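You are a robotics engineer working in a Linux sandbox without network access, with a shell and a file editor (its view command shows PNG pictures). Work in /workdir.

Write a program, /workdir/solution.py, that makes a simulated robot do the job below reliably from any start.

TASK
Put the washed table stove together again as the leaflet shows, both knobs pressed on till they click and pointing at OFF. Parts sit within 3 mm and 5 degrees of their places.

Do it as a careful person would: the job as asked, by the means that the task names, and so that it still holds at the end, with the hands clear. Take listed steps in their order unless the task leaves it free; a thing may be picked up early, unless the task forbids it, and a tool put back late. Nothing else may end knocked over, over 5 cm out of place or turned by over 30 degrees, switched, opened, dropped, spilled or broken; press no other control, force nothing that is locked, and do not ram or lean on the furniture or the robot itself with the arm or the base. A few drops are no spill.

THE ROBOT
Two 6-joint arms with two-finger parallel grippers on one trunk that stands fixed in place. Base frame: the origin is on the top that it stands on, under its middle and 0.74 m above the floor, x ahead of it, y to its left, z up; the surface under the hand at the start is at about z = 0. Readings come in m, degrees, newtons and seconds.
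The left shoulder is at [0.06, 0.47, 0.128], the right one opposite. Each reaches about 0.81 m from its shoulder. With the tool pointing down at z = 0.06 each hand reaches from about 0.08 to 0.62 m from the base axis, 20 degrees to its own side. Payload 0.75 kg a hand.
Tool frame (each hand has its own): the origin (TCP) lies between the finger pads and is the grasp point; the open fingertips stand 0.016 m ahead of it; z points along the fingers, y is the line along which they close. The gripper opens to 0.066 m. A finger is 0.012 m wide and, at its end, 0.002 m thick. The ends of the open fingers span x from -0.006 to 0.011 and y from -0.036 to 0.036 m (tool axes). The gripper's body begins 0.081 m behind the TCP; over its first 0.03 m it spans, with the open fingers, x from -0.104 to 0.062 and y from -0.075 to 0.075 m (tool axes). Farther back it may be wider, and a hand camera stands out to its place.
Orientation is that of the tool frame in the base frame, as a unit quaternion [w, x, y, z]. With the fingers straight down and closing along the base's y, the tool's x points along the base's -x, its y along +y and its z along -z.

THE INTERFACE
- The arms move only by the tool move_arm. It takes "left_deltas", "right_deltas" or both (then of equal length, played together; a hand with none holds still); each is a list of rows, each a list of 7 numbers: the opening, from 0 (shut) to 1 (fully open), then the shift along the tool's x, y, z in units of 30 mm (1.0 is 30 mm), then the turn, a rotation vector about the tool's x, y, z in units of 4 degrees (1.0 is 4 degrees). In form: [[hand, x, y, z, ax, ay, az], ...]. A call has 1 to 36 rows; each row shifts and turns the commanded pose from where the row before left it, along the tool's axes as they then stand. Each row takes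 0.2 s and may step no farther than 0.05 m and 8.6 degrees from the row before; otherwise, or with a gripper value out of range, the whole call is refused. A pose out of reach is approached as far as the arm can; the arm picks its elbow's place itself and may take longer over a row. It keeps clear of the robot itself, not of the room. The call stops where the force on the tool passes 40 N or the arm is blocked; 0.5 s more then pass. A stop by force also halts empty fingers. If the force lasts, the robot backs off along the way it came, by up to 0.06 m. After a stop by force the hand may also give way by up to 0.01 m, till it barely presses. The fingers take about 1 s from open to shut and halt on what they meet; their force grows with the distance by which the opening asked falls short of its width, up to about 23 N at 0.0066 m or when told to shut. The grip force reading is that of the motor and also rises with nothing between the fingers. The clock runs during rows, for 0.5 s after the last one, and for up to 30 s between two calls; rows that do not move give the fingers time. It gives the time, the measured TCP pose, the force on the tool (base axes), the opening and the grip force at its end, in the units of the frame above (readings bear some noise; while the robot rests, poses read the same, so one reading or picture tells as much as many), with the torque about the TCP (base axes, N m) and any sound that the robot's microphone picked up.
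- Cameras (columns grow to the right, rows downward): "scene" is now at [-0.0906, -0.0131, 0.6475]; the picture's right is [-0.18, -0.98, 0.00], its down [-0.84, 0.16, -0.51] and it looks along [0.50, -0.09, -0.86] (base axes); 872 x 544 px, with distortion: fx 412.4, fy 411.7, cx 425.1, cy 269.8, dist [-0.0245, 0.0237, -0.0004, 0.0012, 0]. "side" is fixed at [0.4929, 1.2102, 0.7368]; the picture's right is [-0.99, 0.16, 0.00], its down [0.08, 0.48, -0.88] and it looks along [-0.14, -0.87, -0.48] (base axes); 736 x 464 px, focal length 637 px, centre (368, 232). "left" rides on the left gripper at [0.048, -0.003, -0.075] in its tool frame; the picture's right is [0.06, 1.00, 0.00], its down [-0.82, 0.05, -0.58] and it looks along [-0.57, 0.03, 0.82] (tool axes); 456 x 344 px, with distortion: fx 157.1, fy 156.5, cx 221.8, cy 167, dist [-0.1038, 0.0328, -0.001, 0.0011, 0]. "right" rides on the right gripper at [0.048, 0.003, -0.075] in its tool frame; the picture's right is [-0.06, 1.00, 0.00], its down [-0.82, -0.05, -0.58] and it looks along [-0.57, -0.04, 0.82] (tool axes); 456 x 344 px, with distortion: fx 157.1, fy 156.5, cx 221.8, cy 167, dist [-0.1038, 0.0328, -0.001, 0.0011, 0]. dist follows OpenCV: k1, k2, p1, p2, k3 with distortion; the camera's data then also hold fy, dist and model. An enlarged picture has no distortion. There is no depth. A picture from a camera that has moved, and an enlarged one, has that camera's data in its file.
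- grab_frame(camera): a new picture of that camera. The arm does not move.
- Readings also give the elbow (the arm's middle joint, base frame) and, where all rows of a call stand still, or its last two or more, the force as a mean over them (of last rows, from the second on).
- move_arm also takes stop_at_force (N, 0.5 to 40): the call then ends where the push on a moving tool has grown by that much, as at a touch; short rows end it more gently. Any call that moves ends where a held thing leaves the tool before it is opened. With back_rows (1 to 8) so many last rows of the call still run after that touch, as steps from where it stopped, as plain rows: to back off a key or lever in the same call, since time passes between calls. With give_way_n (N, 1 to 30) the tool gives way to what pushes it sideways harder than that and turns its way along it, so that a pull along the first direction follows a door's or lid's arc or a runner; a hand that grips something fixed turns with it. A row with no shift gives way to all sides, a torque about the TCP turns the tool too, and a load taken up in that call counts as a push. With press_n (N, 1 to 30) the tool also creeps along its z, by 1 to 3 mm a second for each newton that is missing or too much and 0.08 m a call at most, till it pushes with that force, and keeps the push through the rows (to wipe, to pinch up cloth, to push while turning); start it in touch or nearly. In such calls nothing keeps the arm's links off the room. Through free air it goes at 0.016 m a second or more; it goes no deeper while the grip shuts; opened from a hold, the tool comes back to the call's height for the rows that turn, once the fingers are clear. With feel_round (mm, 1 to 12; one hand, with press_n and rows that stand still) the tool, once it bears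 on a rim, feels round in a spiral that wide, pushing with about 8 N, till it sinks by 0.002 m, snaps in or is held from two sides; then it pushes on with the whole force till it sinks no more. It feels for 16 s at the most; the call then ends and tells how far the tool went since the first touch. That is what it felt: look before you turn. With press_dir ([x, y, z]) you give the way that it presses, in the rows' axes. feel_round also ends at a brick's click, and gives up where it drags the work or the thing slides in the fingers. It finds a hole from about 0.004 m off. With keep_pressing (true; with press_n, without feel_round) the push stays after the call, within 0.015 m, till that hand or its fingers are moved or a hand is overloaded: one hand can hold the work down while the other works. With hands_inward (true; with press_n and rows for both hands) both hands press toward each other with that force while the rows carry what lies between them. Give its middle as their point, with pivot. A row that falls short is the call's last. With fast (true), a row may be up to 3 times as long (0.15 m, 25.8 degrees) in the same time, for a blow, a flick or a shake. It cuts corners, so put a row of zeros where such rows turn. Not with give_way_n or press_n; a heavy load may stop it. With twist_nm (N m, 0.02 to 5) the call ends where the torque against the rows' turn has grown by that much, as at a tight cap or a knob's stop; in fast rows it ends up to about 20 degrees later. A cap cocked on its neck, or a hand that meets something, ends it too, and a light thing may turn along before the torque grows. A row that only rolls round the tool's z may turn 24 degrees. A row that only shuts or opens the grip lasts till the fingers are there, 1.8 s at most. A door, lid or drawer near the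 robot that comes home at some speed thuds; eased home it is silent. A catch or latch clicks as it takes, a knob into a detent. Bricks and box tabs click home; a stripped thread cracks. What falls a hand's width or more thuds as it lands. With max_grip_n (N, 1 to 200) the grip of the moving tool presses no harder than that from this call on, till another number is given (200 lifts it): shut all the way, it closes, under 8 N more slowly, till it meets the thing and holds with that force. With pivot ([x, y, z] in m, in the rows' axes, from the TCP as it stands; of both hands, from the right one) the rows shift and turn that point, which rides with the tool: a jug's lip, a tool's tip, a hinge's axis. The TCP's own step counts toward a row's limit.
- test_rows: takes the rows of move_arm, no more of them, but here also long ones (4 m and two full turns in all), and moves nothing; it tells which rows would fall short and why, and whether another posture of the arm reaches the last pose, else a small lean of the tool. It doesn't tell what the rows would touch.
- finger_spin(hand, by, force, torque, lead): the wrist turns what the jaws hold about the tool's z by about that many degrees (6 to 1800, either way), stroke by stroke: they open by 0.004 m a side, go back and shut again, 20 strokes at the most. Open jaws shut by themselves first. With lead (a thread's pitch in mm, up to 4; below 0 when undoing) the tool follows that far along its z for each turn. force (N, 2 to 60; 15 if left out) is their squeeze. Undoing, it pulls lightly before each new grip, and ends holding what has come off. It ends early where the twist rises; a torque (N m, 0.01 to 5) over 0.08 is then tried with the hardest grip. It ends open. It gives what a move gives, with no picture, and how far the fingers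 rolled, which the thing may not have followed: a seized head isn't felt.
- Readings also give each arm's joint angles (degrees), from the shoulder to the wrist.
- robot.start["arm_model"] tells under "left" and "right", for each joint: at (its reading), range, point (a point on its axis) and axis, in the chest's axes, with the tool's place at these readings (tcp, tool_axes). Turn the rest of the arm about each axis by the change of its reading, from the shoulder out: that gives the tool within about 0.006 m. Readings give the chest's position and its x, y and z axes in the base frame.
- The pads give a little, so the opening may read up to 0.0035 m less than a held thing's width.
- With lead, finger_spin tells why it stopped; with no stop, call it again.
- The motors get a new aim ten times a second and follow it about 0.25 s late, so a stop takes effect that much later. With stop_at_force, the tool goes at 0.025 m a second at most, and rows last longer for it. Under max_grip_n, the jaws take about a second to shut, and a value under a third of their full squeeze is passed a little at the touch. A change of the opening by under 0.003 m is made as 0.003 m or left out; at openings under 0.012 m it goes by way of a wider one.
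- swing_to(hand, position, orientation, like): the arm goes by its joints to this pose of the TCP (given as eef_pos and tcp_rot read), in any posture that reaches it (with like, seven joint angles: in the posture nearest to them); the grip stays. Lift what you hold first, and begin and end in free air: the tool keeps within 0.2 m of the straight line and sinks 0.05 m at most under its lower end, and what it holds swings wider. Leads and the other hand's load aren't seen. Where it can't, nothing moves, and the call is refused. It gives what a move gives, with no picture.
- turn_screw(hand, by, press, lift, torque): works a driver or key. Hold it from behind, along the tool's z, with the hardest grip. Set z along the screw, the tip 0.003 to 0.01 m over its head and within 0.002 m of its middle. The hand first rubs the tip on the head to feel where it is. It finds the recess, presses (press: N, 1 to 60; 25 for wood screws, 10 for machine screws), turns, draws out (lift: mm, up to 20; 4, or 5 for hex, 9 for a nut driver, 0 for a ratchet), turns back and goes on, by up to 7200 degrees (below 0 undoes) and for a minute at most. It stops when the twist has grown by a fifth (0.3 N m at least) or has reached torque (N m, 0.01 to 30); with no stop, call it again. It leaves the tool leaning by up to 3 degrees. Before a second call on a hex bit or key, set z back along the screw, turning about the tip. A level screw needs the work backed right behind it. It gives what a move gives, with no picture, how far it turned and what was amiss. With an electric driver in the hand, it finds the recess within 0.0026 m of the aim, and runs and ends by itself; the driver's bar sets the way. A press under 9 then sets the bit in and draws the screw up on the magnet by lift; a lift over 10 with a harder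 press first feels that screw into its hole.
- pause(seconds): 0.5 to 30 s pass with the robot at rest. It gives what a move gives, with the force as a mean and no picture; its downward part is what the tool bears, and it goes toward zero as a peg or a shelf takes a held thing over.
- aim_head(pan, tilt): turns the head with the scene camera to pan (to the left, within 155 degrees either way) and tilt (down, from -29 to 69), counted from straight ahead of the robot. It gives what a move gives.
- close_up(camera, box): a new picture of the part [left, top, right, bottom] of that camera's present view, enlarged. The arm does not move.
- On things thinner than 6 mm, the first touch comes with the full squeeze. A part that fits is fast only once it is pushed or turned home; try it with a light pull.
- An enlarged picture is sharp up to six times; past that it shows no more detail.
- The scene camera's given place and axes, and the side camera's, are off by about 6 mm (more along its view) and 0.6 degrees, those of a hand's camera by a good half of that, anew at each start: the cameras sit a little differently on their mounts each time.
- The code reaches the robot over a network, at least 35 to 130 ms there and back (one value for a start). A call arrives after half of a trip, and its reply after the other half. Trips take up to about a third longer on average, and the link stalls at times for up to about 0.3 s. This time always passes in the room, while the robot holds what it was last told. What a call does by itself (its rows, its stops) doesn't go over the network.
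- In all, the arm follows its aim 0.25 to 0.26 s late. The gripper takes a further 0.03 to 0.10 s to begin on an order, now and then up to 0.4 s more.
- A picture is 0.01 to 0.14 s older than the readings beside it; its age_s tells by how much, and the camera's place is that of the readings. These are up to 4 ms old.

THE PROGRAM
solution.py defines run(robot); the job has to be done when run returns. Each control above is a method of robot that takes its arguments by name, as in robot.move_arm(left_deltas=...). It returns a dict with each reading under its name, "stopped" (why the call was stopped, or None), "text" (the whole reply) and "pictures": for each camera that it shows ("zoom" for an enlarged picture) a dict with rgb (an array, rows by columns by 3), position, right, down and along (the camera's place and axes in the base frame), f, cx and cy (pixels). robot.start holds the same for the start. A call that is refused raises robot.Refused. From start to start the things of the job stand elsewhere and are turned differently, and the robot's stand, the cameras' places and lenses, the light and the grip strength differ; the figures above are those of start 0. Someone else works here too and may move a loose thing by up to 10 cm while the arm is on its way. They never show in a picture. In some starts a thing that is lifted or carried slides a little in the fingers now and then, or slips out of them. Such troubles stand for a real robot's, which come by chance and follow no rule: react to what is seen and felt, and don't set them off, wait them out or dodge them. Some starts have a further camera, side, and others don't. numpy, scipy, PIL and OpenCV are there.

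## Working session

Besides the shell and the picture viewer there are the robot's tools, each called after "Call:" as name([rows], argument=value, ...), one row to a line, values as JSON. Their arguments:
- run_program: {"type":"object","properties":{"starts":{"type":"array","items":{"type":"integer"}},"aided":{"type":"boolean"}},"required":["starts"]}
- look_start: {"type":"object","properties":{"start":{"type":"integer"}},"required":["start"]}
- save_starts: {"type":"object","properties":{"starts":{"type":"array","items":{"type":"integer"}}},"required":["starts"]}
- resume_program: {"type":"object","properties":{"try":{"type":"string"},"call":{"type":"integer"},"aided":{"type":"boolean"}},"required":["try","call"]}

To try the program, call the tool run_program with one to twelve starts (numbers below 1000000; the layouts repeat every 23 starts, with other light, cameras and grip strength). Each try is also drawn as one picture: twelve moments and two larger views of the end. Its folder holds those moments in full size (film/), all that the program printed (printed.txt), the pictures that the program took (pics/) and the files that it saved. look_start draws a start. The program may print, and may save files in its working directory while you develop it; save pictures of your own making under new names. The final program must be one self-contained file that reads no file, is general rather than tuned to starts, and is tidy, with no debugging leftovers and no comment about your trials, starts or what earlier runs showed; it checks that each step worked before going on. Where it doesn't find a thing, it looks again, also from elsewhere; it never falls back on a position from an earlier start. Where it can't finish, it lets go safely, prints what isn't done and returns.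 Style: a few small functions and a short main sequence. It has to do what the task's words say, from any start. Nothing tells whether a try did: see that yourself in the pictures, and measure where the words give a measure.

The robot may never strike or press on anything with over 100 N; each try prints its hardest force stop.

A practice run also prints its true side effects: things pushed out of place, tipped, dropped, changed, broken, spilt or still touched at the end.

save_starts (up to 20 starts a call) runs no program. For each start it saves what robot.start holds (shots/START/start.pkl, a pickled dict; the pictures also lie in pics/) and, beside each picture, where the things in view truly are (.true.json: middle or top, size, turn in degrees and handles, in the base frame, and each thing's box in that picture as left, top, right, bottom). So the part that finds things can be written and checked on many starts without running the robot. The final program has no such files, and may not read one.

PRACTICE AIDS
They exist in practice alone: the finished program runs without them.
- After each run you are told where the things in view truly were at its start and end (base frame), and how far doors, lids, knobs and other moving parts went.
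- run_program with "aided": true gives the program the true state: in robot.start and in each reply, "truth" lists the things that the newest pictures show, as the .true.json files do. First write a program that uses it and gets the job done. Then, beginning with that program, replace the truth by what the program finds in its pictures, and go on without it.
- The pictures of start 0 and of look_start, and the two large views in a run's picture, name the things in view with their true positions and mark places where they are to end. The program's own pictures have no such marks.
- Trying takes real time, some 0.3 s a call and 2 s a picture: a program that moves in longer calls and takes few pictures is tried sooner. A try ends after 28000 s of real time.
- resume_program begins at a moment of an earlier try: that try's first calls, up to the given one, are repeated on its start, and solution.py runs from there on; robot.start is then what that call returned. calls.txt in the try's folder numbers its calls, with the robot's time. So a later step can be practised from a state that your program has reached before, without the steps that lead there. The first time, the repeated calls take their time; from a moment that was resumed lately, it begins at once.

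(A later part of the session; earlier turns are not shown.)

```bash
cd /workdir && cat src/10_geometry* src/20_shapes* src/25_things*
```

```text
"""Put the washed table stove together in the order of its leaflet.

The head camera finds the stove and the parts by their outlines. Each hand learns its true pose
from the stove's sockets, then measures every part before the grasp, in the fingers and on its seat.
Lengths are in metres, angles in degrees; poses are 4 x 4 matrices.
"""
import contextlib
import functools
import itertools
from dataclasses import dataclass, replace

import cv2
import numpy as np
from numpy.linalg import inv, norm
from scipy.ndimage import binary_opening, label
from scipy.optimize import least_squares
from scipy.spatial import ConvexHull, KDTree
from scipy.spatial.transform import Rotation

MM = 0.001
UP = np.array([0.0, 0.0, 1.0])


class Trouble(Exception):
    """A step did not work out; it may be tried again."""


# ---------------------------------------------------------------- poses

def shift(x=0.0, y=0.0, z=0.0):
    pose = np.eye(4)
    pose[:3, 3] = x, y, z
    return pose


def turn(axis, angle):
    i, j = {"x": (1, 2), "y": (2, 0), "z": (0, 1)}[axis]
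    c, s = np.cos(np.radians(angle)), np.sin(np.radians(angle))
    pose = np.eye(4)
    pose[i, i], pose[i, j], pose[j, i], pose[j, j] = c, -s, s, c
    return pose


def twist(vector):
    """The pose(s) of six numbers: a shift in millimetres and a rotation vector in degrees."""
    vector = np.asarray(vector, float)
    pose = np.zeros(vector.shape[:-1] + (4, 4))
    pose[..., :3, :3] = Rotation.from_rotvec(vector[..., 3:], degrees=True).as_matrix()
    pose[..., :3, 3], pose[..., 3, 3] = vector[..., :3] * MM, 1
    return pose


def untwist(pose):
    angles = Rotation.from_matrix(pose[..., :3, :3]).as_rotvec(degrees=True)
    return np.concatenate([pose[..., :3, 3] / MM, angles], -1)


def carry(pose, points):
    return points @ np.swapaxes(pose[..., :3, :3], -1, -2) + pose[..., None, :3, 3]


def unit(vectors):
    return vectors / (norm(vectors, axis=-1, keepdims=True) + 1e-12)


def heading(pose):
    return np.degrees(np.arctan2(pose[1, 0], pose[0, 0]))


def tilt(pose):
    return np.degrees(np.arccos(np.clip(pose[2, 2], -1, 1)))


def level(pose, z):
    return shift(pose[0, 3], pose[1, 3], z) @ turn("z", heading(pose))


def down(x, y, z, yaw, lean=0):
    """The tool pointing down at a place, its fingers leaning toward the direction yaw."""
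    return shift(x, y, z) @ turn("z", yaw) @ turn("y", 180 - lean)


def raised(pose, height):
    return shift(z=height * MM) @ pose


def backed(tool, distance):
    return tool @ shift(z=-distance * MM)


def wrap(angle, period=360):
    return (angle + period / 2) % period - period / 2


def gap(a, b):
    """How far apart two poses are on the table's plan, in millimetres."""
    return norm((a - b)[:2, 3]) / MM


def surround(pose, radius, height):
    """Points round an upright cylinder that stands at the pose."""
    angles = np.linspace(0, 2 * np.pi, 12, endpoint=False)
    return carry(pose, np.array([(radius * np.cos(a), radius * np.sin(a), z) for a in angles for z in (0, height)]))


def grid(*axes):
    return np.stack(np.meshgrid(*axes, indexing="ij"), -1).reshape(-1, len(axes))


# ---------------------------------------------------------------- shapes

DARK, ANY, BRIGHT = 1, 0, -1


def edge_rows(points, along, face_a, face_b, radius, tone):
    """Samples of an edge between two faces that is rounded by radius, one row each."""
    vectors = np.broadcast_arrays(points, along, face_a, face_b)
    return np.column_stack([*vectors, np.tile([radius, tone], (len(points), 1))])


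def straight_edges(centre, half, radius, tone, axes):
    rows, eye = [], np.eye(3)
    for k, a, b in itertools.product(axes, (-1, 1), (-1, 1)):
        count = int(np.ceil(2 * half[k] / min(3 * MM, half.max() / 5)))
        steps = (np.arange(count) + 0.5) / max(count, 1) * 2 - 1
        face_a, face_b = a * eye[k - 1], b * eye[k - 2]
        points = centre + (face_a + face_b) * (half - radius) + np.outer(steps, eye[k] * half)
        rows.append(edge_rows(points, eye[k], face_a, face_b, radius, tone))
    return np.vstack(rows)


def block(centre, size, tone=ANY, radius=0.0):
    """A box with rounded edges (in millimetres): its edges and its distance function."""
    centre, half, radius = np.multiply(centre, MM), np.multiply(size, MM / 2), radius * MM

    def distance(points):
        out = np.abs(points - centre) - half + radius
        return norm(np.maximum(out, 0), axis=-1) + np.minimum(out.max(-1), 0) - radius

    return straight_edges(centre, half, radius, tone, [k for k in range(3) if size[k] > 2]), distance


def hull(corners, tone=ANY):
    """The convex body with these corners (in millimetres)."""
    solid, rows = ConvexHull(np.multiply(corners, MM)), []
    normals, limits = solid.equations[:, :3], solid.equations[:, 3]
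    for (face, corner), other in np.ndenumerate(solid.neighbors):
        if face < other and normals[face] @ normals[other] < 0.999:
            a, b = solid.points[np.delete(solid.simplices[face], corner)]
            points = np.linspace(a, b, int(norm(b - a) / (2 * MM)) + 3)[1:-1]
            rows.append(edge_rows(points, unit(b - a), normals[face], normals[other], 0, tone))
    return np.vstack(rows), lambda points: (points @ normals.T + limits).max(-1)


def lathe(section, at=(0, 0, 0), tone=ANY, radius=0.0):
    """A turned body with a convex section of (r, z) corners, anticlockwise, in millimetres."""
    section, at, radius = np.multiply(section, MM), np.multiply(at, MM), radius * MM
    sides = np.roll(section, -1, 0) - section
    normals = unit(sides[:, ::-1] * [1, -1])
    rows = []
    for corner, side, a, b in zip(section, sides, np.roll(normals, 1, 0), normals):
        if corner[0] > 0:
            core = corner - radius * (a + b) / (1 + a @ b)
            angles = np.linspace(0, 2 * np.pi, int(20 + corner[0] / MM * 1.2), endpoint=False)
            out = np.column_stack([np.cos(angles), np.sin(angles), 0 * angles])
            rows.append(edge_rows(at + out * core[0] + UP * core[1], np.cross(UP, out),
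                                  out * a[0] + UP * a[1], out * b[0] + UP * b[1], radius, tone))
        if b[0] > 0.999 and side[1] > 5 * MM:
            half = np.array([corner[0], corner[0], side[1] / 2 - radius])
            rows.append(straight_edges(at + UP * (corner[1] + side[1] / 2), half, corner[0], tone, [2]))
    walls = (section[:, 0] > 0) | (sides[:, 0] != 0)
    normals = np.vstack([normals[walls], [1, 0]])
    limits = (normals @ section.T).max(1)

    def distance(points):
        local = points - at
        flat = np.stack([np.hypot(local[..., 0], local[..., 1]), local[..., 2]], -1)
        return (flat @ normals.T - limits).max(-1) + 0.3 * radius

    return np.vstack(rows), distance


def tube(inner, outer, low, high, at=(0, 0, 0), tone=ANY, radius=0.0):
    return lathe([(inner, low), (outer, low), (outer, high), (inner, high)], at, tone, radius)


class Shape:
    """A rigid thing made of pieces; its origin is the middle of its foot."""

    def __init__(self, *pieces):
        self.edges = np.vstack([edges for edges, _ in pieces])
        self.solids = [distance for _, distance in pieces]
        self.reach = (norm(self.edges[:, :2], axis=1) + self.edges[:, 12]).max()
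        self.low = (self.edges[:, :3] - self.edges[:, 12:13]).min(0)
        self.high = (self.edges[:, :3] + self.edges[:, 12:13]).max(0)

    def distance(self, points, far):
        """How far the points are from it; far stands for any greater distance."""
        near = ((points > self.low - far) & (points < self.high + far)).all(-1)
        distances = np.full(near.shape, far)
        if near.any():
            distances[near] = np.min([solid(points[near]) for solid in self.solids], axis=0)
        return np.minimum(distances, far)

    def placed(self, pose):
        """The shape as a piece of a larger one that is only looked at, standing in it at that pose."""
        edges = self.edges.copy()
        edges[:, :12] = (edges[:, :12].reshape(-1, 4, 3) @ pose[:3, :3].T).reshape(-1, 12)
        edges[:, :3] += pose[:3, 3]
        return edges, lambda points: self.distance(carry(inv(pose), points), 3 * MM)

    def hides(self, points, eye, margin=-0.25 * MM):
        """Which of the points it hides from the eye."""
        steps = np.r_[0.7, 1.5:12:1.5, 12:min(norm(eye - points, axis=1).max(initial=0) / MM, 300):2.5] * MM
        rays = points[:, None] + steps[:, None] * unit(eye - points)[:, None]
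        return (self.distance(rays, 2 * MM)[:, 3 * (margin > 0):] < margin).any(1)

    def outline(self, eye):
        """The edges seen from the eye: points, directions along and out of them, and tones."""
        core, along, a, b, radius, tone = np.split(self.edges, [3, 6, 9, 12, 13], axis=1)
        sight = eye - core
        front_a, front_b = (a * sight).sum(1) > 0, (b * sight).sum(1) > 0
        out = unit(np.cross(along, sight))
        out *= np.where((out * (a + b)).sum(1, keepdims=True) > 0, 1, -1)
        crease = front_a & front_b & (radius[:, 0] == 0) & (tone[:, 0] == ANY)
        seen = np.flatnonzero((front_a != front_b) | crease)
        points = core + out * radius
        seen = seen[~self.hides(points[seen], eye)]
        return points[seen], along[seen], out[seen], tone[seen, 0]


TOP = 60
BURNERS = [(-93, 43, TOP), (93, 43, TOP)]
SPINDLES = [(-93, -85, TOP), (93, -85, TOP)]
LEGS = list(itertools.product((-66, 66), repeat=2))
FINGER = [[(16, -1.85, 8.15, 0.2, 2.3), (-34, -19.5, 18.5, 5.2, 22.4)],
          [(-2.2, 1.95, 2.05, 2, 2.1), (-45, -13.2, 10.8, 6.3, 6.4)],
          [(-30, -17, 17, 5, 21), (-45, -23, 24, 6.5, 30), (-81, -34, 24, 10, 42)]]


@functools.cache
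def fingers(width):
    """The two fingers in the tool's axes, from sections (z, x from, x to, y from, y to) of tip, hollow and root."""
    return Shape(*[hull([(x, side * (width / MM / 2 + y), z) for z, *spans in sections
                         for x in spans[:2] for y in spans[2:]], DARK)
                   for side in (-1, 1) for sections in FINGER])


def stove_shape():
    pieces = []
    for (x, y, z), stub, spindle in zip(BURNERS, (21, 15), SPINDLES):
        pieces += [tube(5, 8.8, 0, 4.5, (x + dx, y + dy, z), DARK) for dx, dy in LEGS]
        pieces += [tube(0, 24.8, 0, 4.8, (x, y, z), DARK, 1.5), tube(0, stub, 4.8, 18.1, (x, y, z), DARK, 2.5),
                   tube(0, stub - 4, 18.1, 18.2, (x, y, z), DARK),
                   tube(0, 10, 0, 9, spindle, DARK, 2), tube(0, 3, 9, 20.3, spindle, ANY, 1.5)]
    return Shape(*pieces)


def stand_shape():
    pieces = [tube(0, 3.8, 0, 16, (x, y, 0), DARK, 1) for x, y in LEGS]
    for axis, side in itertools.product((1, -1), repeat=2):
        for out, z, size in ((66, 19.6, (6.8, 139, 7.6)), (66, 32, (6.8, 6.8, 18)), (46, 44.3, (47, 6.8, 6.8))):
            pieces.append(block((*(side * out, 0)[::axis], z), (*size[:2][::axis], size[2]), DARK, 1))
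    return Shape(*pieces)


def crown_shape(r):
    return Shape(lathe([(0, 0), (r - 2.3, 0), (r, 17.6), (0, 17.6)]),
                 lathe([(0, 17.4), (r - 6.1, 17.7), (0, 17.8)], tone=DARK),
                 lathe([(0, 15), (r - 8, 21), (0, 22)], tone=BRIGHT))


def cap_shape(r):
    return Shape(lathe([(0, 0), (r, 0), (r, 7.6), (r / 2, 9.4), (0, 10)], tone=DARK, radius=1),
                 lathe([(0, 5), (r - 0.1, 7), (0, 7.1)], tone=DARK))


def upturned_cap_shape(r):
    return Shape(lathe([(0, 0), (r / 2, 0.6), (r, 2.4), (r, 10), (0, 10)], tone=DARK, radius=1),
                 tube(0, r - 8.3, 9.9, 10.1, tone=DARK))


STOVE = stove_shape()
BODY = Shape(block((0, 5, 33.5), (380, 260, 52), BRIGHT, 8))
LEAFLET = Shape(hull([(x, y, z) for x in (-210, 210) for y, z in ((-96, 0), (96, 0), (55, 265))]))
DISH = Shape(tube(25.2, 48.8, 0, 3), lathe([(48.8, 3), (48.8, 0.01), (49.5, 0), (56, 14), (52.5, 14)]))
BEZEL = Shape(lathe([(10.5, 0), (23, 0), (22.5, 8.5), (10.5, 8.3)]))
KNOB = Shape(tube(0, 18.1, 0, 11, tone=DARK, radius=0.3), tube(0, 18.04, 11, 11.1),
             block((0, 0, 17.35), (11.3, 34.6, 20.7), DARK, 3), block((0, 8.05, 27.8), (3.24, 13.3, 0.3), BRIGHT))
POINTER = grid([0], np.arange(4, 13), [27.9]) * MM


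# ---------------------------------------------------------------- parts and their grasps

@dataclass(eq=False)
class Grasp:
    """The tool's pose in a part's axes, the part's width there, and how much the planner dislikes it."""
    tool: np.ndarray
    width: float
    opening: float
    cost: float


def pinches(tips, width, spare, yaws=(0,), leans=(0, 15, 28, 38, 48, -15, -28, -38), at=(0, 0), roll=0):
    """Grasps with the fingertips at that height (in millimetres), leaning about the closing line."""
    grasps = []
    for yaw, lean in itertools.product(yaws, leans):
        z = tips + 10 * np.cos(np.radians(lean)) + 5 * abs(np.sin(np.radians(lean)))
        tool = (shift(*np.multiply((*at, z), MM)) @ turn("z", yaw) @ turn("x", roll)
                @ turn("y", 180 - lean) @ shift(x=-3.2 * MM, z=-6 * MM))
        grasps.append(Grasp(tool, width * MM, min((width + spare) * MM, OPEN), abs(lean / 24) ** 3))
    return grasps


@dataclass(eq=False)
class Kind:
    """A sort of part. It looks alike after so many turns; it slides by lead onto its seats, down to height.

    A landmark, once seated, helps to tell where the stove is.
    """
    name: str
    shape: Shape
    turns: int
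    grasps: list
    spots: list
    height: float
    lead: float
    landmark: bool = False

    def seats(self):
        return [shift(x * MM, y * MM, (z + self.height) * MM) for x, y, z in self.spots]


OPEN, ROUND = 0.066, 24
RIM = [grasp for side in (1, -1) for grasp in pinches(4, 3, 11, leans=(0,), at=(0, 54.2 * side), roll=-22 * side)]
KINDS = [
    Kind("drip dish", DISH, ROUND, RIM, BURNERS, 0, 18),
    Kind("large burner crown", crown_shape(29), ROUND, pinches(3, 56, 20), BURNERS[:1], 10, 9),
    Kind("small burner crown", crown_shape(22), ROUND, pinches(3, 42, 20), BURNERS[1:], 10, 9),
    Kind("large flame cap", cap_shape(30), ROUND, pinches(-1.2, 60, 20), BURNERS[:1], 27, 6),
    Kind("small flame cap", cap_shape(23), ROUND, pinches(-1.2, 46, 20), BURNERS[1:], 27, 6),
    Kind("pan stand", stand_shape(), 4, pinches(36, 7, 20, (0, 180), (0, 15, 28), (30, 0)), BURNERS, 0, 5, True),
    Kind("knob bezel", BEZEL, ROUND, pinches(-1.2, 46, 20), SPINDLES, 0, 10, True),
    Kind("stove knob", KNOB, 1, pinches(14, 11, 20, (90, 270)) + pinches(14, 34.5, 20, (0, 180)), SPINDLES, 9, 13, True),
]
UPTURNED = {kind: replace(kind, shape=upturned_cap_shape(r)) for kind, r in zip(KINDS[3:5], (30, 23))}


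@dataclass(eq=False)
class Part:
    kind: Kind
    pose: np.ndarray
    seat: int = None

    @property
    def upturned(self):
        return self.kind in UPTURNED.values()
```

```bash
cd /workdir && cat src/30_view* src/40_arm*
```

```text
# ---------------------------------------------------------------- pictures

def camera_pose(picture):
    pose = shift(*picture["position"])
    axes = np.column_stack([picture["right"], picture["down"], picture["along"]])
    pose[:3, :3] = Rotation.from_matrix(axes).as_matrix()
    return pose


def zoom_box(lens, points):
    """The part of a camera's whole picture that holds the points (given in its own axes)."""
    height, width = lens["rgb"].shape[:2]
    flat = np.clip(points[:, :2] / np.maximum(points[:, 2:], 0.02), -1.6, 1.6)
    r2 = (flat ** 2).sum(1, keepdims=True)
    k1, k2 = lens.get("dist", (0, 0))[:2]
    pixels = flat * (1 + k1 * r2 + k2 * r2 ** 2) * lens["f"] + [lens["cx"], lens["cy"]]
    size = np.array([width, height]) * np.clip((np.ptp(pixels, axis=0) / [width, height]).max(), 0.18, 0.9)
    corner = np.clip((pixels.min(0) + pixels.max(0) - size) / 2, 0, [width, height] - size)
    return [int(v) for v in (*corner, *(corner + size))]


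class View:
    """An enlarged (so undistorted) picture, its camera's pose, and the things that block it."""

    def __init__(self, picture, pose, screens=()):
        self.pose, self.screens = pose, list(screens)
        self.focal, self.centre = picture["f"], np.array([picture["cx"], picture["cy"]])
        self.size = np.array(picture["rgb"].shape[1::-1])
        self.colour = cv2.GaussianBlur(picture["rgb"].astype(np.float32), (0, 0), 0.8)
        self.maps = {}

    def pixels(self, pose, points):
        local = carry(inv(self.pose) @ pose, points)
        return local[..., :2] / np.maximum(local[..., 2:], 0.01) * self.focal + self.centre

    def shows(self, pixels, margin=3):
        return ((pixels > margin) & (pixels < self.size - 1 - margin)).all(-1)

    def scale(self, pose):
        """Pixels to a millimetre at that place."""
        return self.focal * MM / norm(pose[:3, 3] - self.pose[:3, 3])

    @staticmethod
    def sample(image, pixels):
        return cv2.remap(image, pixels.astype(np.float32), None, cv2.INTER_LINEAR, borderMode=cv2.BORDER_REPLICATE)

    def normals(self, pose, points, along, out):
        """Pixels of edge points, and the unit vectors across the edges that point outward."""
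        pixels = self.pixels(pose, points)
        across = unit(self.pixels(pose, points + along * 0.1 * MM) - pixels)[..., ::-1] * [1, -1]
        outward = self.pixels(pose, points + out * 0.1 * MM) - pixels
        return pixels, across * np.sign((across * outward).sum(-1, keepdims=True))

    def eye(self, pose):
        """The camera's place in the pose's axes."""
        return (inv(pose) @ self.pose)[:3, 3]

    def outline(self, shape, pose):
        """The shape's edges that lie open to this view."""
        edges = shape.outline(self.eye(pose))
        seen = self.shows(self.pixels(pose, edges[0]))
        for screen, place in self.screens:
            points = carry(inv(place) @ pose, edges[0][seen])
            seen[seen] = ~screen.hides(points, self.eye(place), 1.2 * MM)
        return [column[seen] for column in edges]

    def edge_map(self, blur):
        """Edge directions with and without their sign, evened out in strength and spread by blur."""
        blur = 2 ** (round(2 * np.log2(max(blur, 1))) / 2)
        if blur not in self.maps:
            shade = cv2.GaussianBlur(np.log(self.colour + 30), (0, 0), 0.5 + blur / 5)
            gx, gy = (cv2.Sobel(shade, -1, *order) * (1 + blur / 5) / 8 for order in ((1, 0), (0, 1)))
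            power = (gx * gx + gy * gy).mean(2) + 0.03 ** 2
            layers = [gx.mean(2) / np.sqrt(power), gy.mean(2) / np.sqrt(power),
                      (gx * gx - gy * gy).mean(2) / power, (2 * gx * gy).mean(2) / power]
            self.maps[blur] = np.uint8(cv2.GaussianBlur(np.dstack(layers), (0, 0), blur) * 127 + 128.5)
        return self.maps[blur]

    def scores(self, edges, pose, guesses, blur, most=150):
        """How well the edges of a thing near pose match the picture at each guessed pose."""
        points, along, out, tone = (column[::len(edges[0]) // most + 1] for column in edges)
        nx, ny = self.normals(pose, points, along, out)[1].T
        plain = (tone == ANY) & (np.mean(tone == ANY) > 0.45)
        weights = np.column_stack([nx * tone, ny * tone, (nx * nx - ny * ny) * plain, 2 * nx * ny * plain])
        found = self.sample(self.edge_map(blur), self.pixels(guesses, points)) - np.float32(128)
        return np.einsum("hnk,nk->h", found, weights) / len(points)

    def nearest_edges(self, pixels, across, tone, window):
        """For each expected edge: how far across the picture shows it, and whether it does."""
        steps = np.arange(-window - 1.5, window + 1.6, 0.5)
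        strip = self.sample(self.colour, pixels[:, None] + steps[:, None] * across[:, None])
        change = (strip[:, 4:] - strip[:, :-4]) / (strip.mean(1, keepdims=True) + 30)
        strength = np.where(tone[:, None] == ANY, norm(change, axis=2) / 3 ** 0.5, change.mean(2) * tone[:, None])
        steps, before, at, after = steps[3:-3], strength[:, :-2], strength[:, 1:-1], strength[:, 2:]
        peaks = (at >= before) & (at > after) & (at > 0.04)
        peak = (peaks * np.sqrt(np.abs(at)) * np.exp(-0.5 * (steps / window) ** 2)).argmax(1)
        before, at, after, found = (v[np.arange(len(peak)), peak] for v in (before, at, after, peaks))
        return steps[peak] + 0.25 * (before - after) / np.minimum(before - 2 * at + after, -1e-6), found


@dataclass
class Match:
    pose: np.ndarray
    share: float
    count: int


def best(matches):
    return max(matches, key=lambda match: match.share)


def hunt(view, shape, pose, spread):
    """A coarse search round pose; spread is its doubt in the shape's own axes (see twist)."""
    edges = view.outline(shape, pose)
    if len(edges[0]) < 12:
        return pose
    random, kept, spread = np.random.default_rng(0), np.zeros((1, 6)), np.array(spread, float)
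    doubt = max(*spread[:3], *np.radians(spread[3:]) * shape.reach / MM) * view.scale(pose)
    for stage, count in enumerate((1500, 500, 400, 300, 300)):
        trials = np.vstack([kept, kept[np.arange(count) % len(kept)]
                            + random.normal(size=(count, 6)) * spread * 0.55 ** stage])
        scores = view.scores(edges, pose, pose @ twist(trials), min(doubt / 3, 6) * 0.7 ** stage)
        kept = trials[np.argsort(-scores)[:8]]
    return pose @ twist(kept[0])


def refine(view, shape, pose, spread, prior=None):
    """Lay the shape's outline onto the picture's edges, staying within spread of the prior pose."""
    prior, spread = pose if prior is None else prior, np.maximum(spread, 1e-3)
    vector, share, count = untwist(inv(prior) @ pose), 0.0, 0
    for step, window in enumerate((5, 4, 3, 2, 2, 2)):
        if step % 3 == 0:
            points, along, out, tone = view.outline(shape, pose)
        if len(points) < 12:
            break
        pixels, across = view.normals(pose, points, along, out)
        gaps, found = view.nearest_edges(pixels, across, tone, window)
        slopes = ((view.pixels(prior @ twist(vector + np.eye(6) * 0.01), points) - pixels) * across).sum(2).T / 0.01
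        change = np.zeros(6)
        for _ in range(4):
            weights = found / (1 + ((gaps - slopes @ change) / (window / 4)) ** 2)
            change = np.linalg.solve(slopes.T * weights @ slopes + np.diag(spread ** -2),
                                     slopes.T @ (weights * gaps) - vector / spread ** 2)
        vector = vector + change
        pose = prior @ twist(vector)
        count = int((found & (np.abs(gaps - slopes @ change) < 1)).sum())
        share = count / len(points)
    return Match(pose, share, count)


def fit(view, shape, pose, spread):
    return refine(view, shape, hunt(view, shape, pose, spread), spread, pose)


# ---------------------------------------------------------------- arms

UPPER_ARM, FOREARM, HAND, STRETCH = (0.06, 0.0, 0.3), 0.3, 0.1997, 0.588
CRUISE, HOVER = 0.13, 55
NECK, EYE = np.array([-0.16, 0.0, 0.717]), (0.0, -0.025, 0.096)
JOINT_LOW = np.array([-170, -95, 27, -100, 12, -170])
JOINT_HIGH = np.array([170, 66, 165, 100, 120, 170])


def reachable(q):
    return np.all((q > JOINT_LOW - 8) & (q < JOINT_HIGH + 6))


def balls(*axes, radius):
    centres = grid(*map(np.atleast_1d, axes))
    return np.column_stack([centres, np.full(len(centres), radius)]) * MM


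UPPER_BALLS = balls(-60, 0, np.linspace(-240, 0, 9), radius=28)
FOREARM_BALLS = balls(0, 0, np.linspace(-300, 0, 10), radius=38)
HAND_BALLS = np.vstack([balls([-22, 0, 22], np.linspace(-63, 63, 6), [-93, -113], radius=16),
                        balls([-92, -68, -45, 48], [-14, 14], [-93, -113], radius=16), balls(50, 0, -84, radius=15),
                        balls(-90, 0, -122, radius=38), balls(0, 0, [-140, -170, -200], radius=42)])


class Arm:
    """One arm: its kinematics as calibrated against the stove, its moves and its camera."""

    def __init__(self, robot, side):
        self.robot, self.side = robot, side
        self.shoulder = np.array([0.06, 0.47 if side == "left" else -0.47, 0.128])
        self.lens = robot.start["pictures"][side]
        self.offsets, self.origin = np.zeros(6), np.eye(4)
        self.bias, self.way, self.opening = np.zeros(6), np.zeros(6), OPEN
        self.load = self.hold = None
        self.read(robot.start)
        self.command = self.joints
        self.mount = inv(self.forward(self.joints)) @ camera_pose(self.lens)

    def links(self, q):
        """The frames of the elbow, the wrist and the tool."""
        elbow = shift(*self.shoulder) @ turn("z", q[0]) @ turn("y", q[1]) @ shift(*UPPER_ARM)
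        wrist = elbow @ turn("y", q[2]) @ shift(z=FOREARM) @ turn("z", q[3])
        return elbow, wrist, wrist @ turn("y", q[4]) @ turn("z", q[5]) @ shift(z=HAND)

    def forward(self, q):
        return self.links(q)[2]

    def inverse(self, tool):
        wrist = tool[:3, 3] - HAND * tool[:3, 2] - self.shoulder
        upper, span = norm(UPPER_ARM), norm(wrist)
        bend = np.arccos(np.clip((span ** 2 - upper ** 2 - FOREARM ** 2) / (2 * upper * FOREARM), -1, 1))
        lift = np.arctan2(FOREARM * np.sin(bend), upper + FOREARM * np.cos(bend))
        crank = np.arctan2(UPPER_ARM[0], UPPER_ARM[2])
        q = np.degrees([np.arctan2(wrist[1], wrist[0]),
                        np.arctan2(norm(wrist[:2]), wrist[2]) - lift - crank, bend + crank])
        m = (turn("z", q[0]) @ turn("y", q[1] + q[2])).T[:3, :3] @ tool[:3, :3]
        return np.r_[q, np.degrees([np.arctan2(m[1, 2], m[0, 2]), np.arccos(np.clip(m[2, 2], -1, 1)),
                                    np.arctan2(m[2, 1], -m[2, 0])])]

    def tool_at(self, q):
        return self.origin @ self.forward(q + self.offsets)

    def joints_for(self, tool):
        return self.inverse(inv(self.origin) @ tool) - self.offsets

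    @property
    def tool(self):
        return self.tool_at(self.joints)

    def entry(self, tool, least=HOVER):
        """The pose from which the tool comes in along its axis, above the low things and within reach."""
        pose = backed(tool, max((CRUISE - tool[2, 3]) / max(-tool[2, 2], 0.5) / MM, least))
        wrist = pose[:3, 3] - HAND * pose[:3, 2] - carry(self.origin, self.shoulder)[0]
        return shift(*unit(wrist) * min(STRETCH - norm(wrist), 0)) @ pose

    def read(self, reply):
        tool = shift(*reply[self.side + "_eef_pos"])
        tool[:3, :3] = Rotation.from_quat(np.roll(reply[self.side + "_tcp_rot"], -1)).as_matrix()
        self.joints, self.width, self.reply = self.inverse(tool), reply[self.side + "_grip_width"], reply

    def rows(self, commands):
        poses = [self.forward(q) for q in (self.command, *commands)]
        steps = [untwist(inv(a) @ b) / [30, 30, 30, 4, 4, 4] for a, b in zip(poses, poses[1:])]
        return [[self.opening / OPEN, *map(float, step)] for step in steps]

    def send(self, commands):
        for first in range(0, len(commands), 36):
            batch = commands[first:first + 36]
            self.read(self.robot.move_arm(**{self.side + "_deltas": self.rows(batch)}))
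            self.command = batch[-1]
            behind = norm(self.forward(self.command)[:3, 3] - self.forward(self.joints)[:3, 3])
            if self.reply["stopped"] or behind > 0.06:
                self.command, self.way = self.joints, np.zeros(6)
                raise Trouble(f"the {self.side} arm was held up ({self.reply['stopped']})")

    def aim(self, q):
        """The command that brings the joints to q: it leads by their sag and, the way they go, their friction."""
        reach = norm(self.forward(q)[:2, 3] - self.shoulder[:2])
        sag = np.array([0, -2.1 * reach, -0.55, 0, 0.05, 0.05])
        return q + sag + self.bias + self.way * [0.11, 1.6 * reach, 0.38, 0.07, 0.18, 0.05]

    def follow(self, path, free=True):
        """Go along a path of joint angles; after a move through free air, learn what the aim lacked."""
        commands, last = [], self.joints
        for q in path:
            before, self.way = self.way, np.where(np.abs(q - last) > 0.06, np.sign(q - last), self.way)
            if not commands and np.any(before != self.way):
                commands.append(self.aim(last))
            commands.append(self.aim(q))
            last = q
        self.send(commands + [commands[-1]] * 2)
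        if free:
            self.bias = np.clip(self.bias + 0.5 * (last - self.joints), -2, 2)

    def sweep(self, start, end):
        """Joint angles evenly spaced from start to end."""
        poses = np.array([self.forward(q) for q in np.linspace(start, end, 5)])
        moves = untwist(inv(poses[:-1]) @ poses[1:])
        count = 4 * max(norm(moves[:, :3], axis=1).max() / 32, norm(moves[:, 3:], axis=1).max() / 6.5)
        return list(np.linspace(start, end, int(count) + 2)[1:])

    def line(self, start, goal, step=10):
        """Joint angles that take the tool straight from the start pose to the goal, step millimetres apart."""
        move = untwist(inv(start) @ goal)
        count = int(max(norm(move[:3]) / step, norm(move[3:]) / 4)) + 1
        return [self.joints_for(start @ twist(move * k / count)) for k in range(1, count + 1)]

    def glide(self, goal, step=10, free=True):
        path = self.line(self.tool, goal, step)
        if not all(map(reachable, path)):
            raise Trouble(f"the {self.side} arm cannot go there")
        self.follow(path, free)

    def retreat(self, goal, step=20):
        """Go toward the goal as far as the joints allow."""
        self.follow(list(itertools.takewhile(reachable, self.line(self.tool, goal, step))) or [self.joints])

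    def anchor(self):
        """Make the robot's command a known one again, in free air."""
        self.bias, self.way = np.zeros(6), np.zeros(6)
        self.command = self.aim(self.joints)
        tool = self.forward(self.command)
        quaternion = np.roll(Rotation.from_matrix(tool[:3, :3]).as_quat(), 1)
        self.read(self.robot.swing_to(hand=self.side, position=tool[:3, 3].tolist(), orientation=quaternion.tolist(),
                                      like=list(self.reply[self.side + "_joint angles"])))

    def grip(self, opening):
        self.opening = float(np.clip(opening, 0, OPEN))
        self.send([self.command] * 3)

    def look(self, points, screens=()):
        """An enlarged picture of the points from the hand's camera."""
        box = zoom_box(self.lens, carry(inv(self.tool @ self.mount), points))
        picture = self.robot.close_up(camera=self.side, box=box)["pictures"]["zoom"]
        return View(picture, self.tool @ self.mount, [(fingers(self.width), self.tool), *screens])

    def find_fingers(self):
        """How the camera sits on the hand, going by its picture of the open fingers."""
        view = self.look(carry(self.tool, grid([-0.02, 0.02], [-0.045, 0.045], [-0.02, 0.025])))
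        shape, view.screens = fingers(self.width), []
        match = best([fit(view, shape, self.tool @ shift(*offset * MM), (4, 3, 4, 0.4, 0.4, 0.4))
                      for offset in grid([0], (-4, 0, 4), (-6, 0, 6))])
        return Match(inv(match.pose) @ view.pose, match.share, match.count)

    def calibrate(self, sightings):
        """Fit the joints' offsets and the place of the arm's base to pairs of joint angles and true camera poses."""
        doubt = np.r_[1.5, 0.5, 0.7, 2.5, 1.5, 1.5, 4, 4, 1, 0.1, 0.1, 0.4]

        def misses(x):
            self.offsets, self.origin = x[:6], twist(x[6:])
            errors = untwist(np.array([self.mount @ inv(camera) @ self.tool_at(q) for q, camera in sightings]))
            return np.r_[(errors / [0.4, 0.4, 0.4, 0.15, 0.15, 0.15]).ravel(), x / doubt]

        misses(least_squares(misses, np.zeros(12), x_scale=doubt, loss="soft_l1", f_scale=2).x)


class Head:
    """The head's camera; its pose is corrected by what the stove has taught about its mount."""

    def __init__(self, robot):
        self.robot, self.lens, self.mount = robot, robot.start["pictures"]["scene"], np.eye(4)

    def look(self, points, screens=(), aside=(0, 0)):
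        """An enlarged picture of the points, with the head turned past them by aside (pan, tilt)."""
        x, y, z = points.mean(0) - NECK
        pan, dip = np.degrees([np.arctan2(y, x), np.arctan2(-z, np.hypot(x, y))]) + aside
        dip = min(dip, 68.5)
        self.robot.aim_head(pan=float(pan), tilt=float(dip))
        camera = shift(*NECK) @ turn("z", pan) @ turn("y", 90 + dip) @ turn("z", -90) @ shift(*EYE)
        box = zoom_box(self.lens, carry(inv(camera), points))
        picture = self.robot.close_up(camera="scene", box=box)["pictures"]["zoom"]
        return View(picture, camera_pose(picture) @ self.mount, screens)
```

```bash
cd /workdir && cat src/50_bench* src/60_plan* src/70_skills*
```

```text
# ---------------------------------------------------------------- the bench and the way through it

ROOMY, CLUTTER_HEIGHT = 25 * MM, 80 * MM
ARM_BASE = Shape(tube(0, 112, 0, 10), tube(0, 75, 0, 80), tube(0, 50, 80, 150), block((-125, 0, 30), (130, 92, 60)))
POLE = Shape(tube(0, 45, 0, 70), hull([(x - z / 4, y, z) for x in (-22, 22) for y in (-22, 22) for z in (0, 600)]))
CORNER = Shape(block((100, 700, 300), (200, 1400, 600)), block((-600, -100, 300), (1200, 200, 600)),
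               block((-600, 0, 330), (1200, 100, 60)))


class Bench:
    """What is known of the table, and moves of the arms that keep clear of it all."""

    def __init__(self, robot):
        self.head, self.arms = Head(robot), [Arm(robot, side) for side in ("left", "right")]
        self.fixtures = [(POLE, np.eye(4))] + [(ARM_BASE, shift(*arm.shoulder[:2])) for arm in self.arms]
        self.stove, self.parts, self.doubts, self.setbacks = None, [], [], []
        self.room, self.clutter = [], KDTree(np.zeros((0, 2)))

    def put_stove(self, pose):
        self.stove = level(pose, 0)
        for part in self.parts:
            if part.seat is not None:
                part.pose = self.stove @ part.kind.seats()[part.seat]

    def open_seats(self, kind):
        taken = [part.seat for part in self.parts if part.kind.name == kind.name]
        return [seat for seat in range(len(kind.spots)) if seat not in taken]

    def loose(self, kind):
        return [part for part in self.parts if part.kind.name == kind.name and part.seat is None]

    def missing(self, kind):
        return len(self.open_seats(kind)) - len(self.loose(kind))

    def built(self):
        """The shape of the stove with the parts that sit on it."""
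        pieces = [STOVE.placed(np.eye(4))]
        for part in self.parts:
            if part.seat is not None:
                edges, solid = part.kind.shape.placed(part.kind.seats()[part.seat])
                pieces.append((edges if part.kind.landmark else edges[:0], solid))
        return Shape(*pieces)

    def screens(self, skip=None):
        """The things that may block a view."""
        return [(BODY, self.stove)] + [(part.kind.shape, part.pose) for part in self.parts if part is not skip]

    def obstacles(self, skip):
        """Shapes with their poses and the margins that their uncertain places call for."""
        found = [(shape, pose, 5 * MM) for shape, pose in self.fixtures + self.room]
        if self.stove is not None:
            found.append((BODY, self.stove, -2 * MM))
            found.append((STOVE, self.stove, -2 * MM))
        return found + [(part.kind.shape, part.pose, (5 if part.seat is None else -2) * MM)
                        for part in self.parts if part is not skip]

    def free_room(self, places, skip=None):
        """How far places on the table are from the nearest known thing."""
        return np.min([shape.distance(carry(inv(pose), places + 10 * MM * UP), 0.2)
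                       for shape, pose, _ in self.obstacles(skip)], axis=0)

    def clearance(self, arm, postures, opening, skip=None, load=None):
        """The least room round the arm, and round its fingers with the load's points, in each posture."""
        tips = fingers(round(opening, 3)).edges[::9, :3]
        if load is not None:
            tips = np.vstack([tips, load])
        groups = UPPER_BALLS, FOREARM_BALLS, np.vstack([HAND_BALLS, np.pad(tips, ((0, 0), (0, 1)))])
        frames = arm.origin @ np.array([arm.links(q + arm.offsets) for q in postures])
        upper, forearm, hand = (carry(frames[:, k], group[:, :3]) for k, group in enumerate(groups))
        own = norm(hand[:, :, None] - upper[:, None], axis=-1) - groups[2][:, 3:] - UPPER_BALLS[:, 3]
        points = np.concatenate([upper[:, 2:], forearm, hand], 1)
        radii = np.vstack(groups)[2:, 3]
        room = points[..., 2] + 5 * MM
        for shape, pose, margin in self.obstacles(skip):
            room = np.minimum(room, shape.distance(carry(inv(pose), points), 0.075) - margin)
        aside = self.clutter.query(points[..., :2], distance_upper_bound=0.075)[0]
        clutter = np.hypot(aside, np.maximum(points[..., 2] - CLUTTER_HEIGHT, 0))
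        room = np.minimum(room - radii, np.maximum(clutter - radii, MM))
        return np.column_stack([np.minimum(room[:, radii > 0].min(1), own.min((1, 2))), room[:, radii == 0].min(1)])

    def costs(self, arm, tools, opening, skip=None, load=None):
        """How awkward each row of tool poses is for the arm; infinite where it cannot take them."""
        postures = np.array([[arm.joints_for(tool) for tool in row] for row in tools])
        fits = ((postures > JOINT_LOW) & (postures < JOINT_HIGH)).all((1, 2))
        costs = np.full(len(tools), np.inf)
        if fits.any():
            q = postures[fits]
            room = self.clearance(arm, q.reshape(-1, 6), opening, skip, load).reshape(len(q), -1, 2)
            tight = (np.clip(1 - room / ROOMY, 0, 1) ** 2 * [6, 3] + np.where(room > 0, 0, np.inf)).sum(2)
            elbow = np.maximum((60 - q[..., 2]) / 20, (q[..., 2] - 139) / 4).clip(0)
            strain = elbow ** 2 + (q[..., 3] / 40) ** 2 + (q[..., 5] / 150) ** 2
            costs[fits] = (tight + strain).mean(1)
        return costs

    def route(self, arm, goal):
        """The shortest free path to the goal's joint angles, directly or by way of raised postures."""
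        load = None if arm.load is None else carry(arm.hold, arm.load.kind.shape.edges[::7, :3])
        opening, ends = max(arm.width, arm.opening), (arm.joints, goal)
        places = np.array([arm.tool_at(q)[:3, 3] for q in ends])
        slack = self.clearance(arm, ends, opening, arm.load, load) - MM

        @functools.cache
        def is_free(start, end):
            postures = np.linspace(start, end, 2 * len(arm.sweep(start, end)) + 1)
            away = norm(np.array([arm.tool_at(q)[:3, 3] for q in postures])[:, None] - places, axis=2)
            needed = np.minimum((slack + 0.1 * away[..., None]).min(1), 15 * MM)
            return np.all(self.clearance(arm, postures, opening, arm.load, load) > needed)

        def stops(near, far):
            poses = [down(arm.shoulder[0] + r, arm.shoulder[1], z, 0, lean)
                     for r, lean in ((0.26, 0), (0.36, 0), (0.46, 0), (0.56, 20)) for z in (0.17, 0.24)]
            return [near] + [arm.inverse(pose) + (near + share * (far - near)) * [1, 0, 0, 0, 0, 1]
                             for pose in poses for share in (0, 0.4)]

        routes = [(ends[0], a, b, goal) for a in stops(*ends) for b in stops(*ends[::-1])]
        for route in sorted(routes, key=lambda route: norm(np.diff(route, axis=0) * [1, 1, 1, .5, .5, .2], axis=1).sum()):
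            legs = [(tuple(a), tuple(b)) for a, b in zip(route, route[1:]) if a is not b]
            if all(is_free(*leg) for leg in legs):
                return [q for leg in legs for q in arm.sweep(*leg)]
        raise Trouble(f"the {arm.side} arm has no free way")

    def travel(self, arm, tool):
        arm.bias = np.zeros(6)
        arm.follow(self.route(arm, arm.joints_for(tool)))

    def park(self, arm):
        self.travel(arm, down(0.3, arm.shoulder[1] * 0.88, 0.36, 0))


# ---------------------------------------------------------------- planning

RELAY_COST = 5


@dataclass
class Move:
    """One arm takes a part with its tool at take (in the part's axes) and puts it at goal: a seat or the table."""
    cost: float
    part: Part
    arm: Arm
    grasp: Grasp
    take: np.ndarray
    goal: np.ndarray
    seat: int = None


def grasp_costs(bench, part, pose, turns):
    """For each arm and grasp, a row of costs with the part at this pose in so many even turns."""
    table = []
    for arm, grasp in itertools.product(bench.arms, part.kind.grasps):
        tools = [pose @ turn("z", 360 * k / turns) @ grasp.tool for k in range(turns)]
        rows = [(tool, raised(tool, part.kind.lead + 20), arm.entry(tool)) for tool in tools]
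        dislike = grasp.cost + bench.setbacks.count((arm, grasp)) ** 2
        table.append(bench.costs(arm, rows, grasp.opening, part) + dislike / 2)
    return np.array(table)


def best_move(bench, part, starts, ends, goal):
    totals, step = starts.min(1) + ends.min(1), 360 / part.kind.turns
    k = totals.argmin()
    arm, grasp = list(itertools.product(bench.arms, part.kind.grasps))[k]
    before, after = step * starts[k].argmin(), step * ends[k].argmin()
    return Move(totals[k], part, arm, grasp, turn("z", before) @ grasp.tool, goal @ turn("z", after - before))


def free_spots(bench, part, arms):
    """A few clear places on the table that are handy for these arms."""
    places = grid(np.arange(0.12, 0.56, 0.02), np.arange(-0.6, 0.61, 0.02), [0.0])
    room = np.minimum(bench.free_room(places, part), bench.clutter.query(places[:, :2])[0]) - part.kind.shape.reach
    stretch = np.max([abs(norm(places[:, :2] - arm.shoulder[:2], axis=1) - 0.35) for arm in arms], axis=0)
    clear, spots = room > 0.015, []
    for place in places[clear][np.argsort((stretch - 2 * np.minimum(room, 0.05))[clear])]:
        if len(spots) < 5 and all(norm(place - spot[:3, 3]) > 0.06 for spot in spots):
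            spots.append(shift(*place))
    return spots


def plan(bench, part, seat):
    """The next move toward a seat: straight there, or to a spot from where it is within reach.

    A part that lies upside down is first to be tipped over, which takes a grasp that leans far back.
    """
    turns, goal = part.kind.turns, bench.stove @ part.kind.seats()[seat]
    starts, ends = (grasp_costs(bench, part, pose, turns) for pose in (part.pose, goal))
    if part.upturned:
        ends[:] = [[0 if grasp.tool[0, 2] < -0.55 else np.inf] for grasp in part.kind.grasps] * len(bench.arms)
    moves = [best_move(bench, part, starts, ends, goal)]
    moves[0].seat = seat
    for spot in free_spots(bench, part, bench.arms) if moves[0].cost > 1.5 * RELAY_COST else []:
        for k, costs in enumerate(grasp_costs(bench, part, spot, ROUND).reshape(len(starts), turns, -1).T):
            moves.append(best_move(bench, part, starts, costs.T, spot @ turn("z", 360 * k / ROUND)))
            moves[-1].cost += (costs.min(0) + ends.min(1)).min() + RELAY_COST
    return min(moves, key=lambda move: move.cost)


def next_move(bench, kind):
    """Pair the loose parts of a kind with its open seats; begin with a part on the stove, else with the easiest."""
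    parts, seats = bench.loose(kind), bench.open_seats(kind)
    pairings = [[plan(bench, *pair) for pair in zip(parts, order)] for order in itertools.permutations(seats, len(parts))]
    moves = min(pairings, key=lambda moves: sum(min(move.cost, 100) for move in moves))
    moves = [move for move in moves if move.cost < np.inf]
    if not moves:
        raise Trouble(f"no {kind.name} is in sight and within reach")
    return min(moves, key=lambda move: (move.part.pose[2, 3] < 0.03, move.cost))


def easiest(bench, arm, places, turns):
    """The place and turn in which the arm can best let go of its load, as it now sits in the fingers."""
    goals = [place @ turn("z", 360 * k / turns) for place in places for k in range(turns)]
    tools = [goal @ inv(arm.hold) for goal in goals]
    rows = [(raised(tool, 3), raised(tool, arm.load.kind.lead + 20), arm.entry(tool)) for tool in tools]
    costs = bench.costs(arm, rows, min(arm.width + 14 * MM, OPEN), arm.load)
    if not np.isfinite(costs).any():
        raise Trouble(f"the {arm.load.kind.name} cannot be put there as it is held")
    return goals[costs.argmin()]


# ---------------------------------------------------------------- measuring with a hand's camera

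def recognise(view, kind, pose, spread):
    """Match a part near the pose; an outline that is mostly hidden counts for little.

    A knob whose turn is in doubt is tried all round; its white line tells its way.
    """
    yaws = range(0, 180, 20) if kind.shape is KNOB and spread[5] > 5 else [0]
    spread = [*spread[:5], min(spread[5], np.degrees(spread[0] * MM / kind.shape.reach)) * (kind.turns != ROUND)]
    match = best([fit(view, kind.shape, pose @ turn("z", yaw), spread) for yaw in yaws])
    if kind.shape is KNOB:
        ends = [match.pose, match.pose @ turn("z", 180)]
        ahead, behind = view.sample(view.colour, view.pixels(np.array(ends), POINTER)).mean((1, 2))
        if behind > 1.15 * ahead:
            match = refine(view, KNOB, ends[1], spread)
    whole = len(kind.shape.outline(view.eye(match.pose))[0])
    return replace(match, share=min(match.share, match.count / (0.6 * whole)))


def measure(bench, arm, part, pose, *doubts, others=()):
    """The pose of a part, or None. It is sought round the given pose with ever wider doubts, then round the others."""
    shape = part.kind.shape
    view = arm.look(surround(pose, shape.reach + (doubts[-1][0] * 1.5 + 3) * MM, shape.high[2]), bench.screens(part))
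    matches = [recognise(view, part.kind, pose, spread) for spread in doubts]
    matches += [recognise(view, part.kind, other, doubts[-1]) for other in others]
    match = matches[np.argmax([match.share - 0.05 * min(k, 2.5) for k, match in enumerate(matches)])]
    return match.pose if match.share > (0.25 if part is arm.load else 0.35) else None


def measure_stove(bench, view):
    """The stove's pose in this view; the known one if too little of it is in sight."""
    shape = bench.built()
    sight = len(view.outline(shape, bench.stove)[0])
    match = best([fit(view, shape, bench.stove, (side, side, 0.75, 0.3, 0.3, 0.3)) for side in (0.7, 1.1, 1.5)])
    if sight > 150 and match.share < 0.4:
        raise Trouble("the stove is not where it was")
    return match.pose if sight > 80 and match.share > 0.4 else bench.stove


def calibrate(bench, arm):
    """Learn the true pose of the arm and of its camera from a few views of the stove and the fingers over it."""
    way, mounts, sightings = bench.stove[:2, 3] - arm.shoulder[:2], [], []
    bearing = np.degrees(np.arctan2(way[1], way[0]))
    for reach, z, roll, lean in ((0.40, 0.21, 0, 0), (0.48, 0.18, 70, 0), (0.50, 0.19, -50, 15)):
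        place = arm.shoulder[:2] + unit(way) * min(reach, norm(way) - 0.02)
        bench.travel(arm, down(*place, z, bearing, lean) @ turn("z", roll))
        mounts.append(arm.find_fingers())
        arm.mount = best(mounts).pose
        view = arm.look(carry(bench.stove, STOVE.edges[::20, :3]))
        guesses = view.pose @ twist(grid([0], [0], [0], *[(-4, 0, 4)] * 3)) @ inv(view.pose) @ bench.stove
        match = best([fit(view, STOVE, guess, (6, 6, 4, 2, 2, 2)) for guess in guesses])
        if match.share > 0.55:
            sightings.append((arm.joints, bench.stove @ inv(match.pose) @ view.pose))
            arm.calibrate(sightings)
    bench.park(arm)
    if len(sightings) < 2:
        raise Trouble(f"the {arm.side} camera does not show the stove")


# ---------------------------------------------------------------- picking and placing

def approach(bench, move):
    """Bring the open fingers up to the part; tells whether it lies as the move was planned."""
    arm, part, planned = move.arm, move.part, move.part.pose
    arm.grip(move.grasp.opening)
    bench.travel(arm, arm.entry(planned @ move.take))
    for near, far, distance in (((3, 3, 1, 0.5, 0.5, 4), (10, 10, 1.5, 1, 1, 12), 22),
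                                ((1, 1, 0.7, 0.3, 0.3, 2), (3, 3, 2, 2, 2, 4), 9)):
        pose = measure(bench, arm, part, part.pose, near, far)
        if pose is None:
            bench.doubts.append((part.kind.name, planned))
            raise Trouble(f"the {part.kind.name} is not where it was")
        part.pose = pose
        if gap(pose, planned) > 8 or abs(heading(inv(planned) @ pose)) > 8:
            return False
        arm.glide(backed(pose @ move.take, distance), 12)
    return True


def pick(bench, move):
    arm, part = move.arm, move.part
    tool = part.pose @ move.take
    arm.glide(backed(tool, 3), 5)
    arm.glide(tool, 5, free=False)
    if norm((arm.tool - tool)[:3, 3]) > 6 * MM:
        raise Trouble(f"the fingers do not get down to the {part.kind.name}")
    arm.grip(0)
    if abs(arm.width - move.grasp.width) > 4 * MM:
        raise Trouble(f"the fingers missed the {part.kind.name}")
    arm.load, arm.hold = part, inv(arm.tool) @ part.pose
    arm.hold[1, 3] = inv(move.take)[1, 3]
    arm.glide(raised(arm.tool, part.kind.lead + 20))
    check_hold(bench, arm, 1.5)
    arm.retreat(arm.entry(tool))


def check_hold(bench, arm, doubt=0.5):
    """Measure how the load sits in the fingers; tells whether it is tilted as before."""
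    part, before, pinch = arm.load, arm.hold, shift(3 * MM, 0, 12 * MM)
    swung = [arm.tool @ pinch @ turn("y", angle) @ inv(pinch) @ before for angle in (-22, -11, 11, 22)]
    pose = measure(bench, arm, part, arm.tool @ before, np.multiply([1, 1, 1, 0.5, 0.5, 1], doubt),
                   (3, 3, 3, 0.5, 0.5, 1), (3, 3, 3, 4, 4, 4), others=swung)
    if pose is None:
        raise Trouble(f"the {part.kind.name} is not in the fingers as it was")
    part.pose, arm.hold = pose, inv(arm.tool) @ pose
    return tilt(inv(before) @ arm.hold) < 4


def line_up(bench, arm, goal):
    """Hold the load just over the goal on the stove; gives that goal as it is seen from close by."""
    part = arm.load
    arm.glide(raised(goal @ inv(arm.hold), part.kind.lead + 18), 12)
    view = arm.look(surround(goal, 0.11, 0), [(part.kind.shape, arm.tool @ arm.hold)])
    goal = measure_stove(bench, view) @ inv(bench.stove) @ goal
    arm.glide(raised(goal @ inv(arm.hold), part.kind.lead + 8))
    return goal


def lower(arm, tool, start, end):
    """Go down from one height over the tool's pose to another; tells whether nothing stood in the way."""
    for height in np.linspace(start, end, int((start - end) / 4) + 2)[1:]:
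        arm.glide(raised(tool, height), 2, free=False)
        if (arm.tool - tool)[2, 3] / MM > height + 5:
            return False
    return True


def press(arm, tool):
    """Push harder and harder until the knob snaps on; tells whether it did."""
    for depth in range(3, 45, 3):
        if "snap" in arm.reply["text"] or arm.reply[arm.side + "_ft_force"][2] > 30:
            break
        arm.glide(raised(tool, -depth), 50, free=False)
    return "snap" in arm.reply["text"]


def feel_in(arm, goal):
    """Lower the load to the goal; where it stands on an edge, try just beside. Tells whether it went home."""
    kind = arm.load.kind
    for aside, angle in ((0, 0), *((1.3, angle) for angle in range(0, 720, 144))):
        tool = shift(*turn("z", angle)[:2, 0] * aside * MM) @ goal @ inv(arm.hold)
        arm.glide(raised(tool, kind.lead + 2))
        if lower(arm, tool, kind.lead + 2, 0.5 if kind.shape is KNOB else -2.5):
            home = kind.shape is not KNOB or press(arm, tool)
            arm.glide(tool, 50, free=False)
            return home
    return False


def let_go(arm, opening):
    arm.grip(opening)
    arm.load = None
    arm.retreat(backed(arm.tool, HOVER), 8)


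def put_down(bench, arm, goal, opening):
    """Set the load down on the table."""
    part = arm.load
    bench.travel(arm, arm.entry(goal @ inv(arm.hold)))
    arm.glide(raised(goal @ inv(arm.hold), 12))
    lower(arm, goal @ inv(arm.hold), 12, -1)
    part.pose = goal
    let_go(arm, opening)


def tip_over(bench, arm):
    """Hold an upturned load on its edge, past the vertical, just over a free spot; let it sink right side up."""
    spots = free_spots(bench, arm.load, [arm])
    tools = [down(*spot[:2, 3], 0.044, yaw, 72) for spot in spots for yaw in range(0, 360, 15)]
    costs = bench.costs(arm, [(tool, raised(tool, 110)) for tool in tools], OPEN, arm.load)
    if not np.isfinite(costs).any():
        raise Trouble(f"there is no room to tip the {arm.load.kind.name} over")
    tool = tools[costs.argmin()]
    bench.travel(arm, raised(tool, 110))
    arm.glide(raised(tool, 25))
    lower(arm, tool, 25, 0)
    arm.grip(OPEN)
    arm.load = None
    arm.retreat(raised(tool, 110))


def seat(bench, move):
    """Put the load on its seat and see whether it sits there."""
    arm, part = move.arm, move.part
    for _ in range(4):
        goal = easiest(bench, arm, [move.goal], part.kind.turns)
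        bench.travel(arm, arm.entry(goal @ inv(arm.hold)))
        if check_hold(bench, arm):
            goal = line_up(bench, arm, goal)
            if check_hold(bench, arm) and feel_in(arm, goal):
                break
            arm.retreat(raised(arm.tool, part.kind.lead + 10), 5)
    else:
        raise Trouble(f"the {part.kind.name} does not go onto its seat")
    let_go(arm, move.grasp.opening)
    pose = measure(bench, arm, part, goal, (0.7, 0.7, 0.5, 0.5, 0.5, 2), (2, 2, 1, 0.5, 0.5, 2), (4, 4, 3, 4, 4, 6))
    part.pose = move.goal
    if pose is None:
        raise Trouble(f"the {part.kind.name} has left its seat")
    if np.all(np.abs(untwist(inv(goal) @ pose)) < (3, 3, 2.5, 4.5, 4.5, 4)):
        part.seat = move.seat
    else:
        part.pose = pose
```

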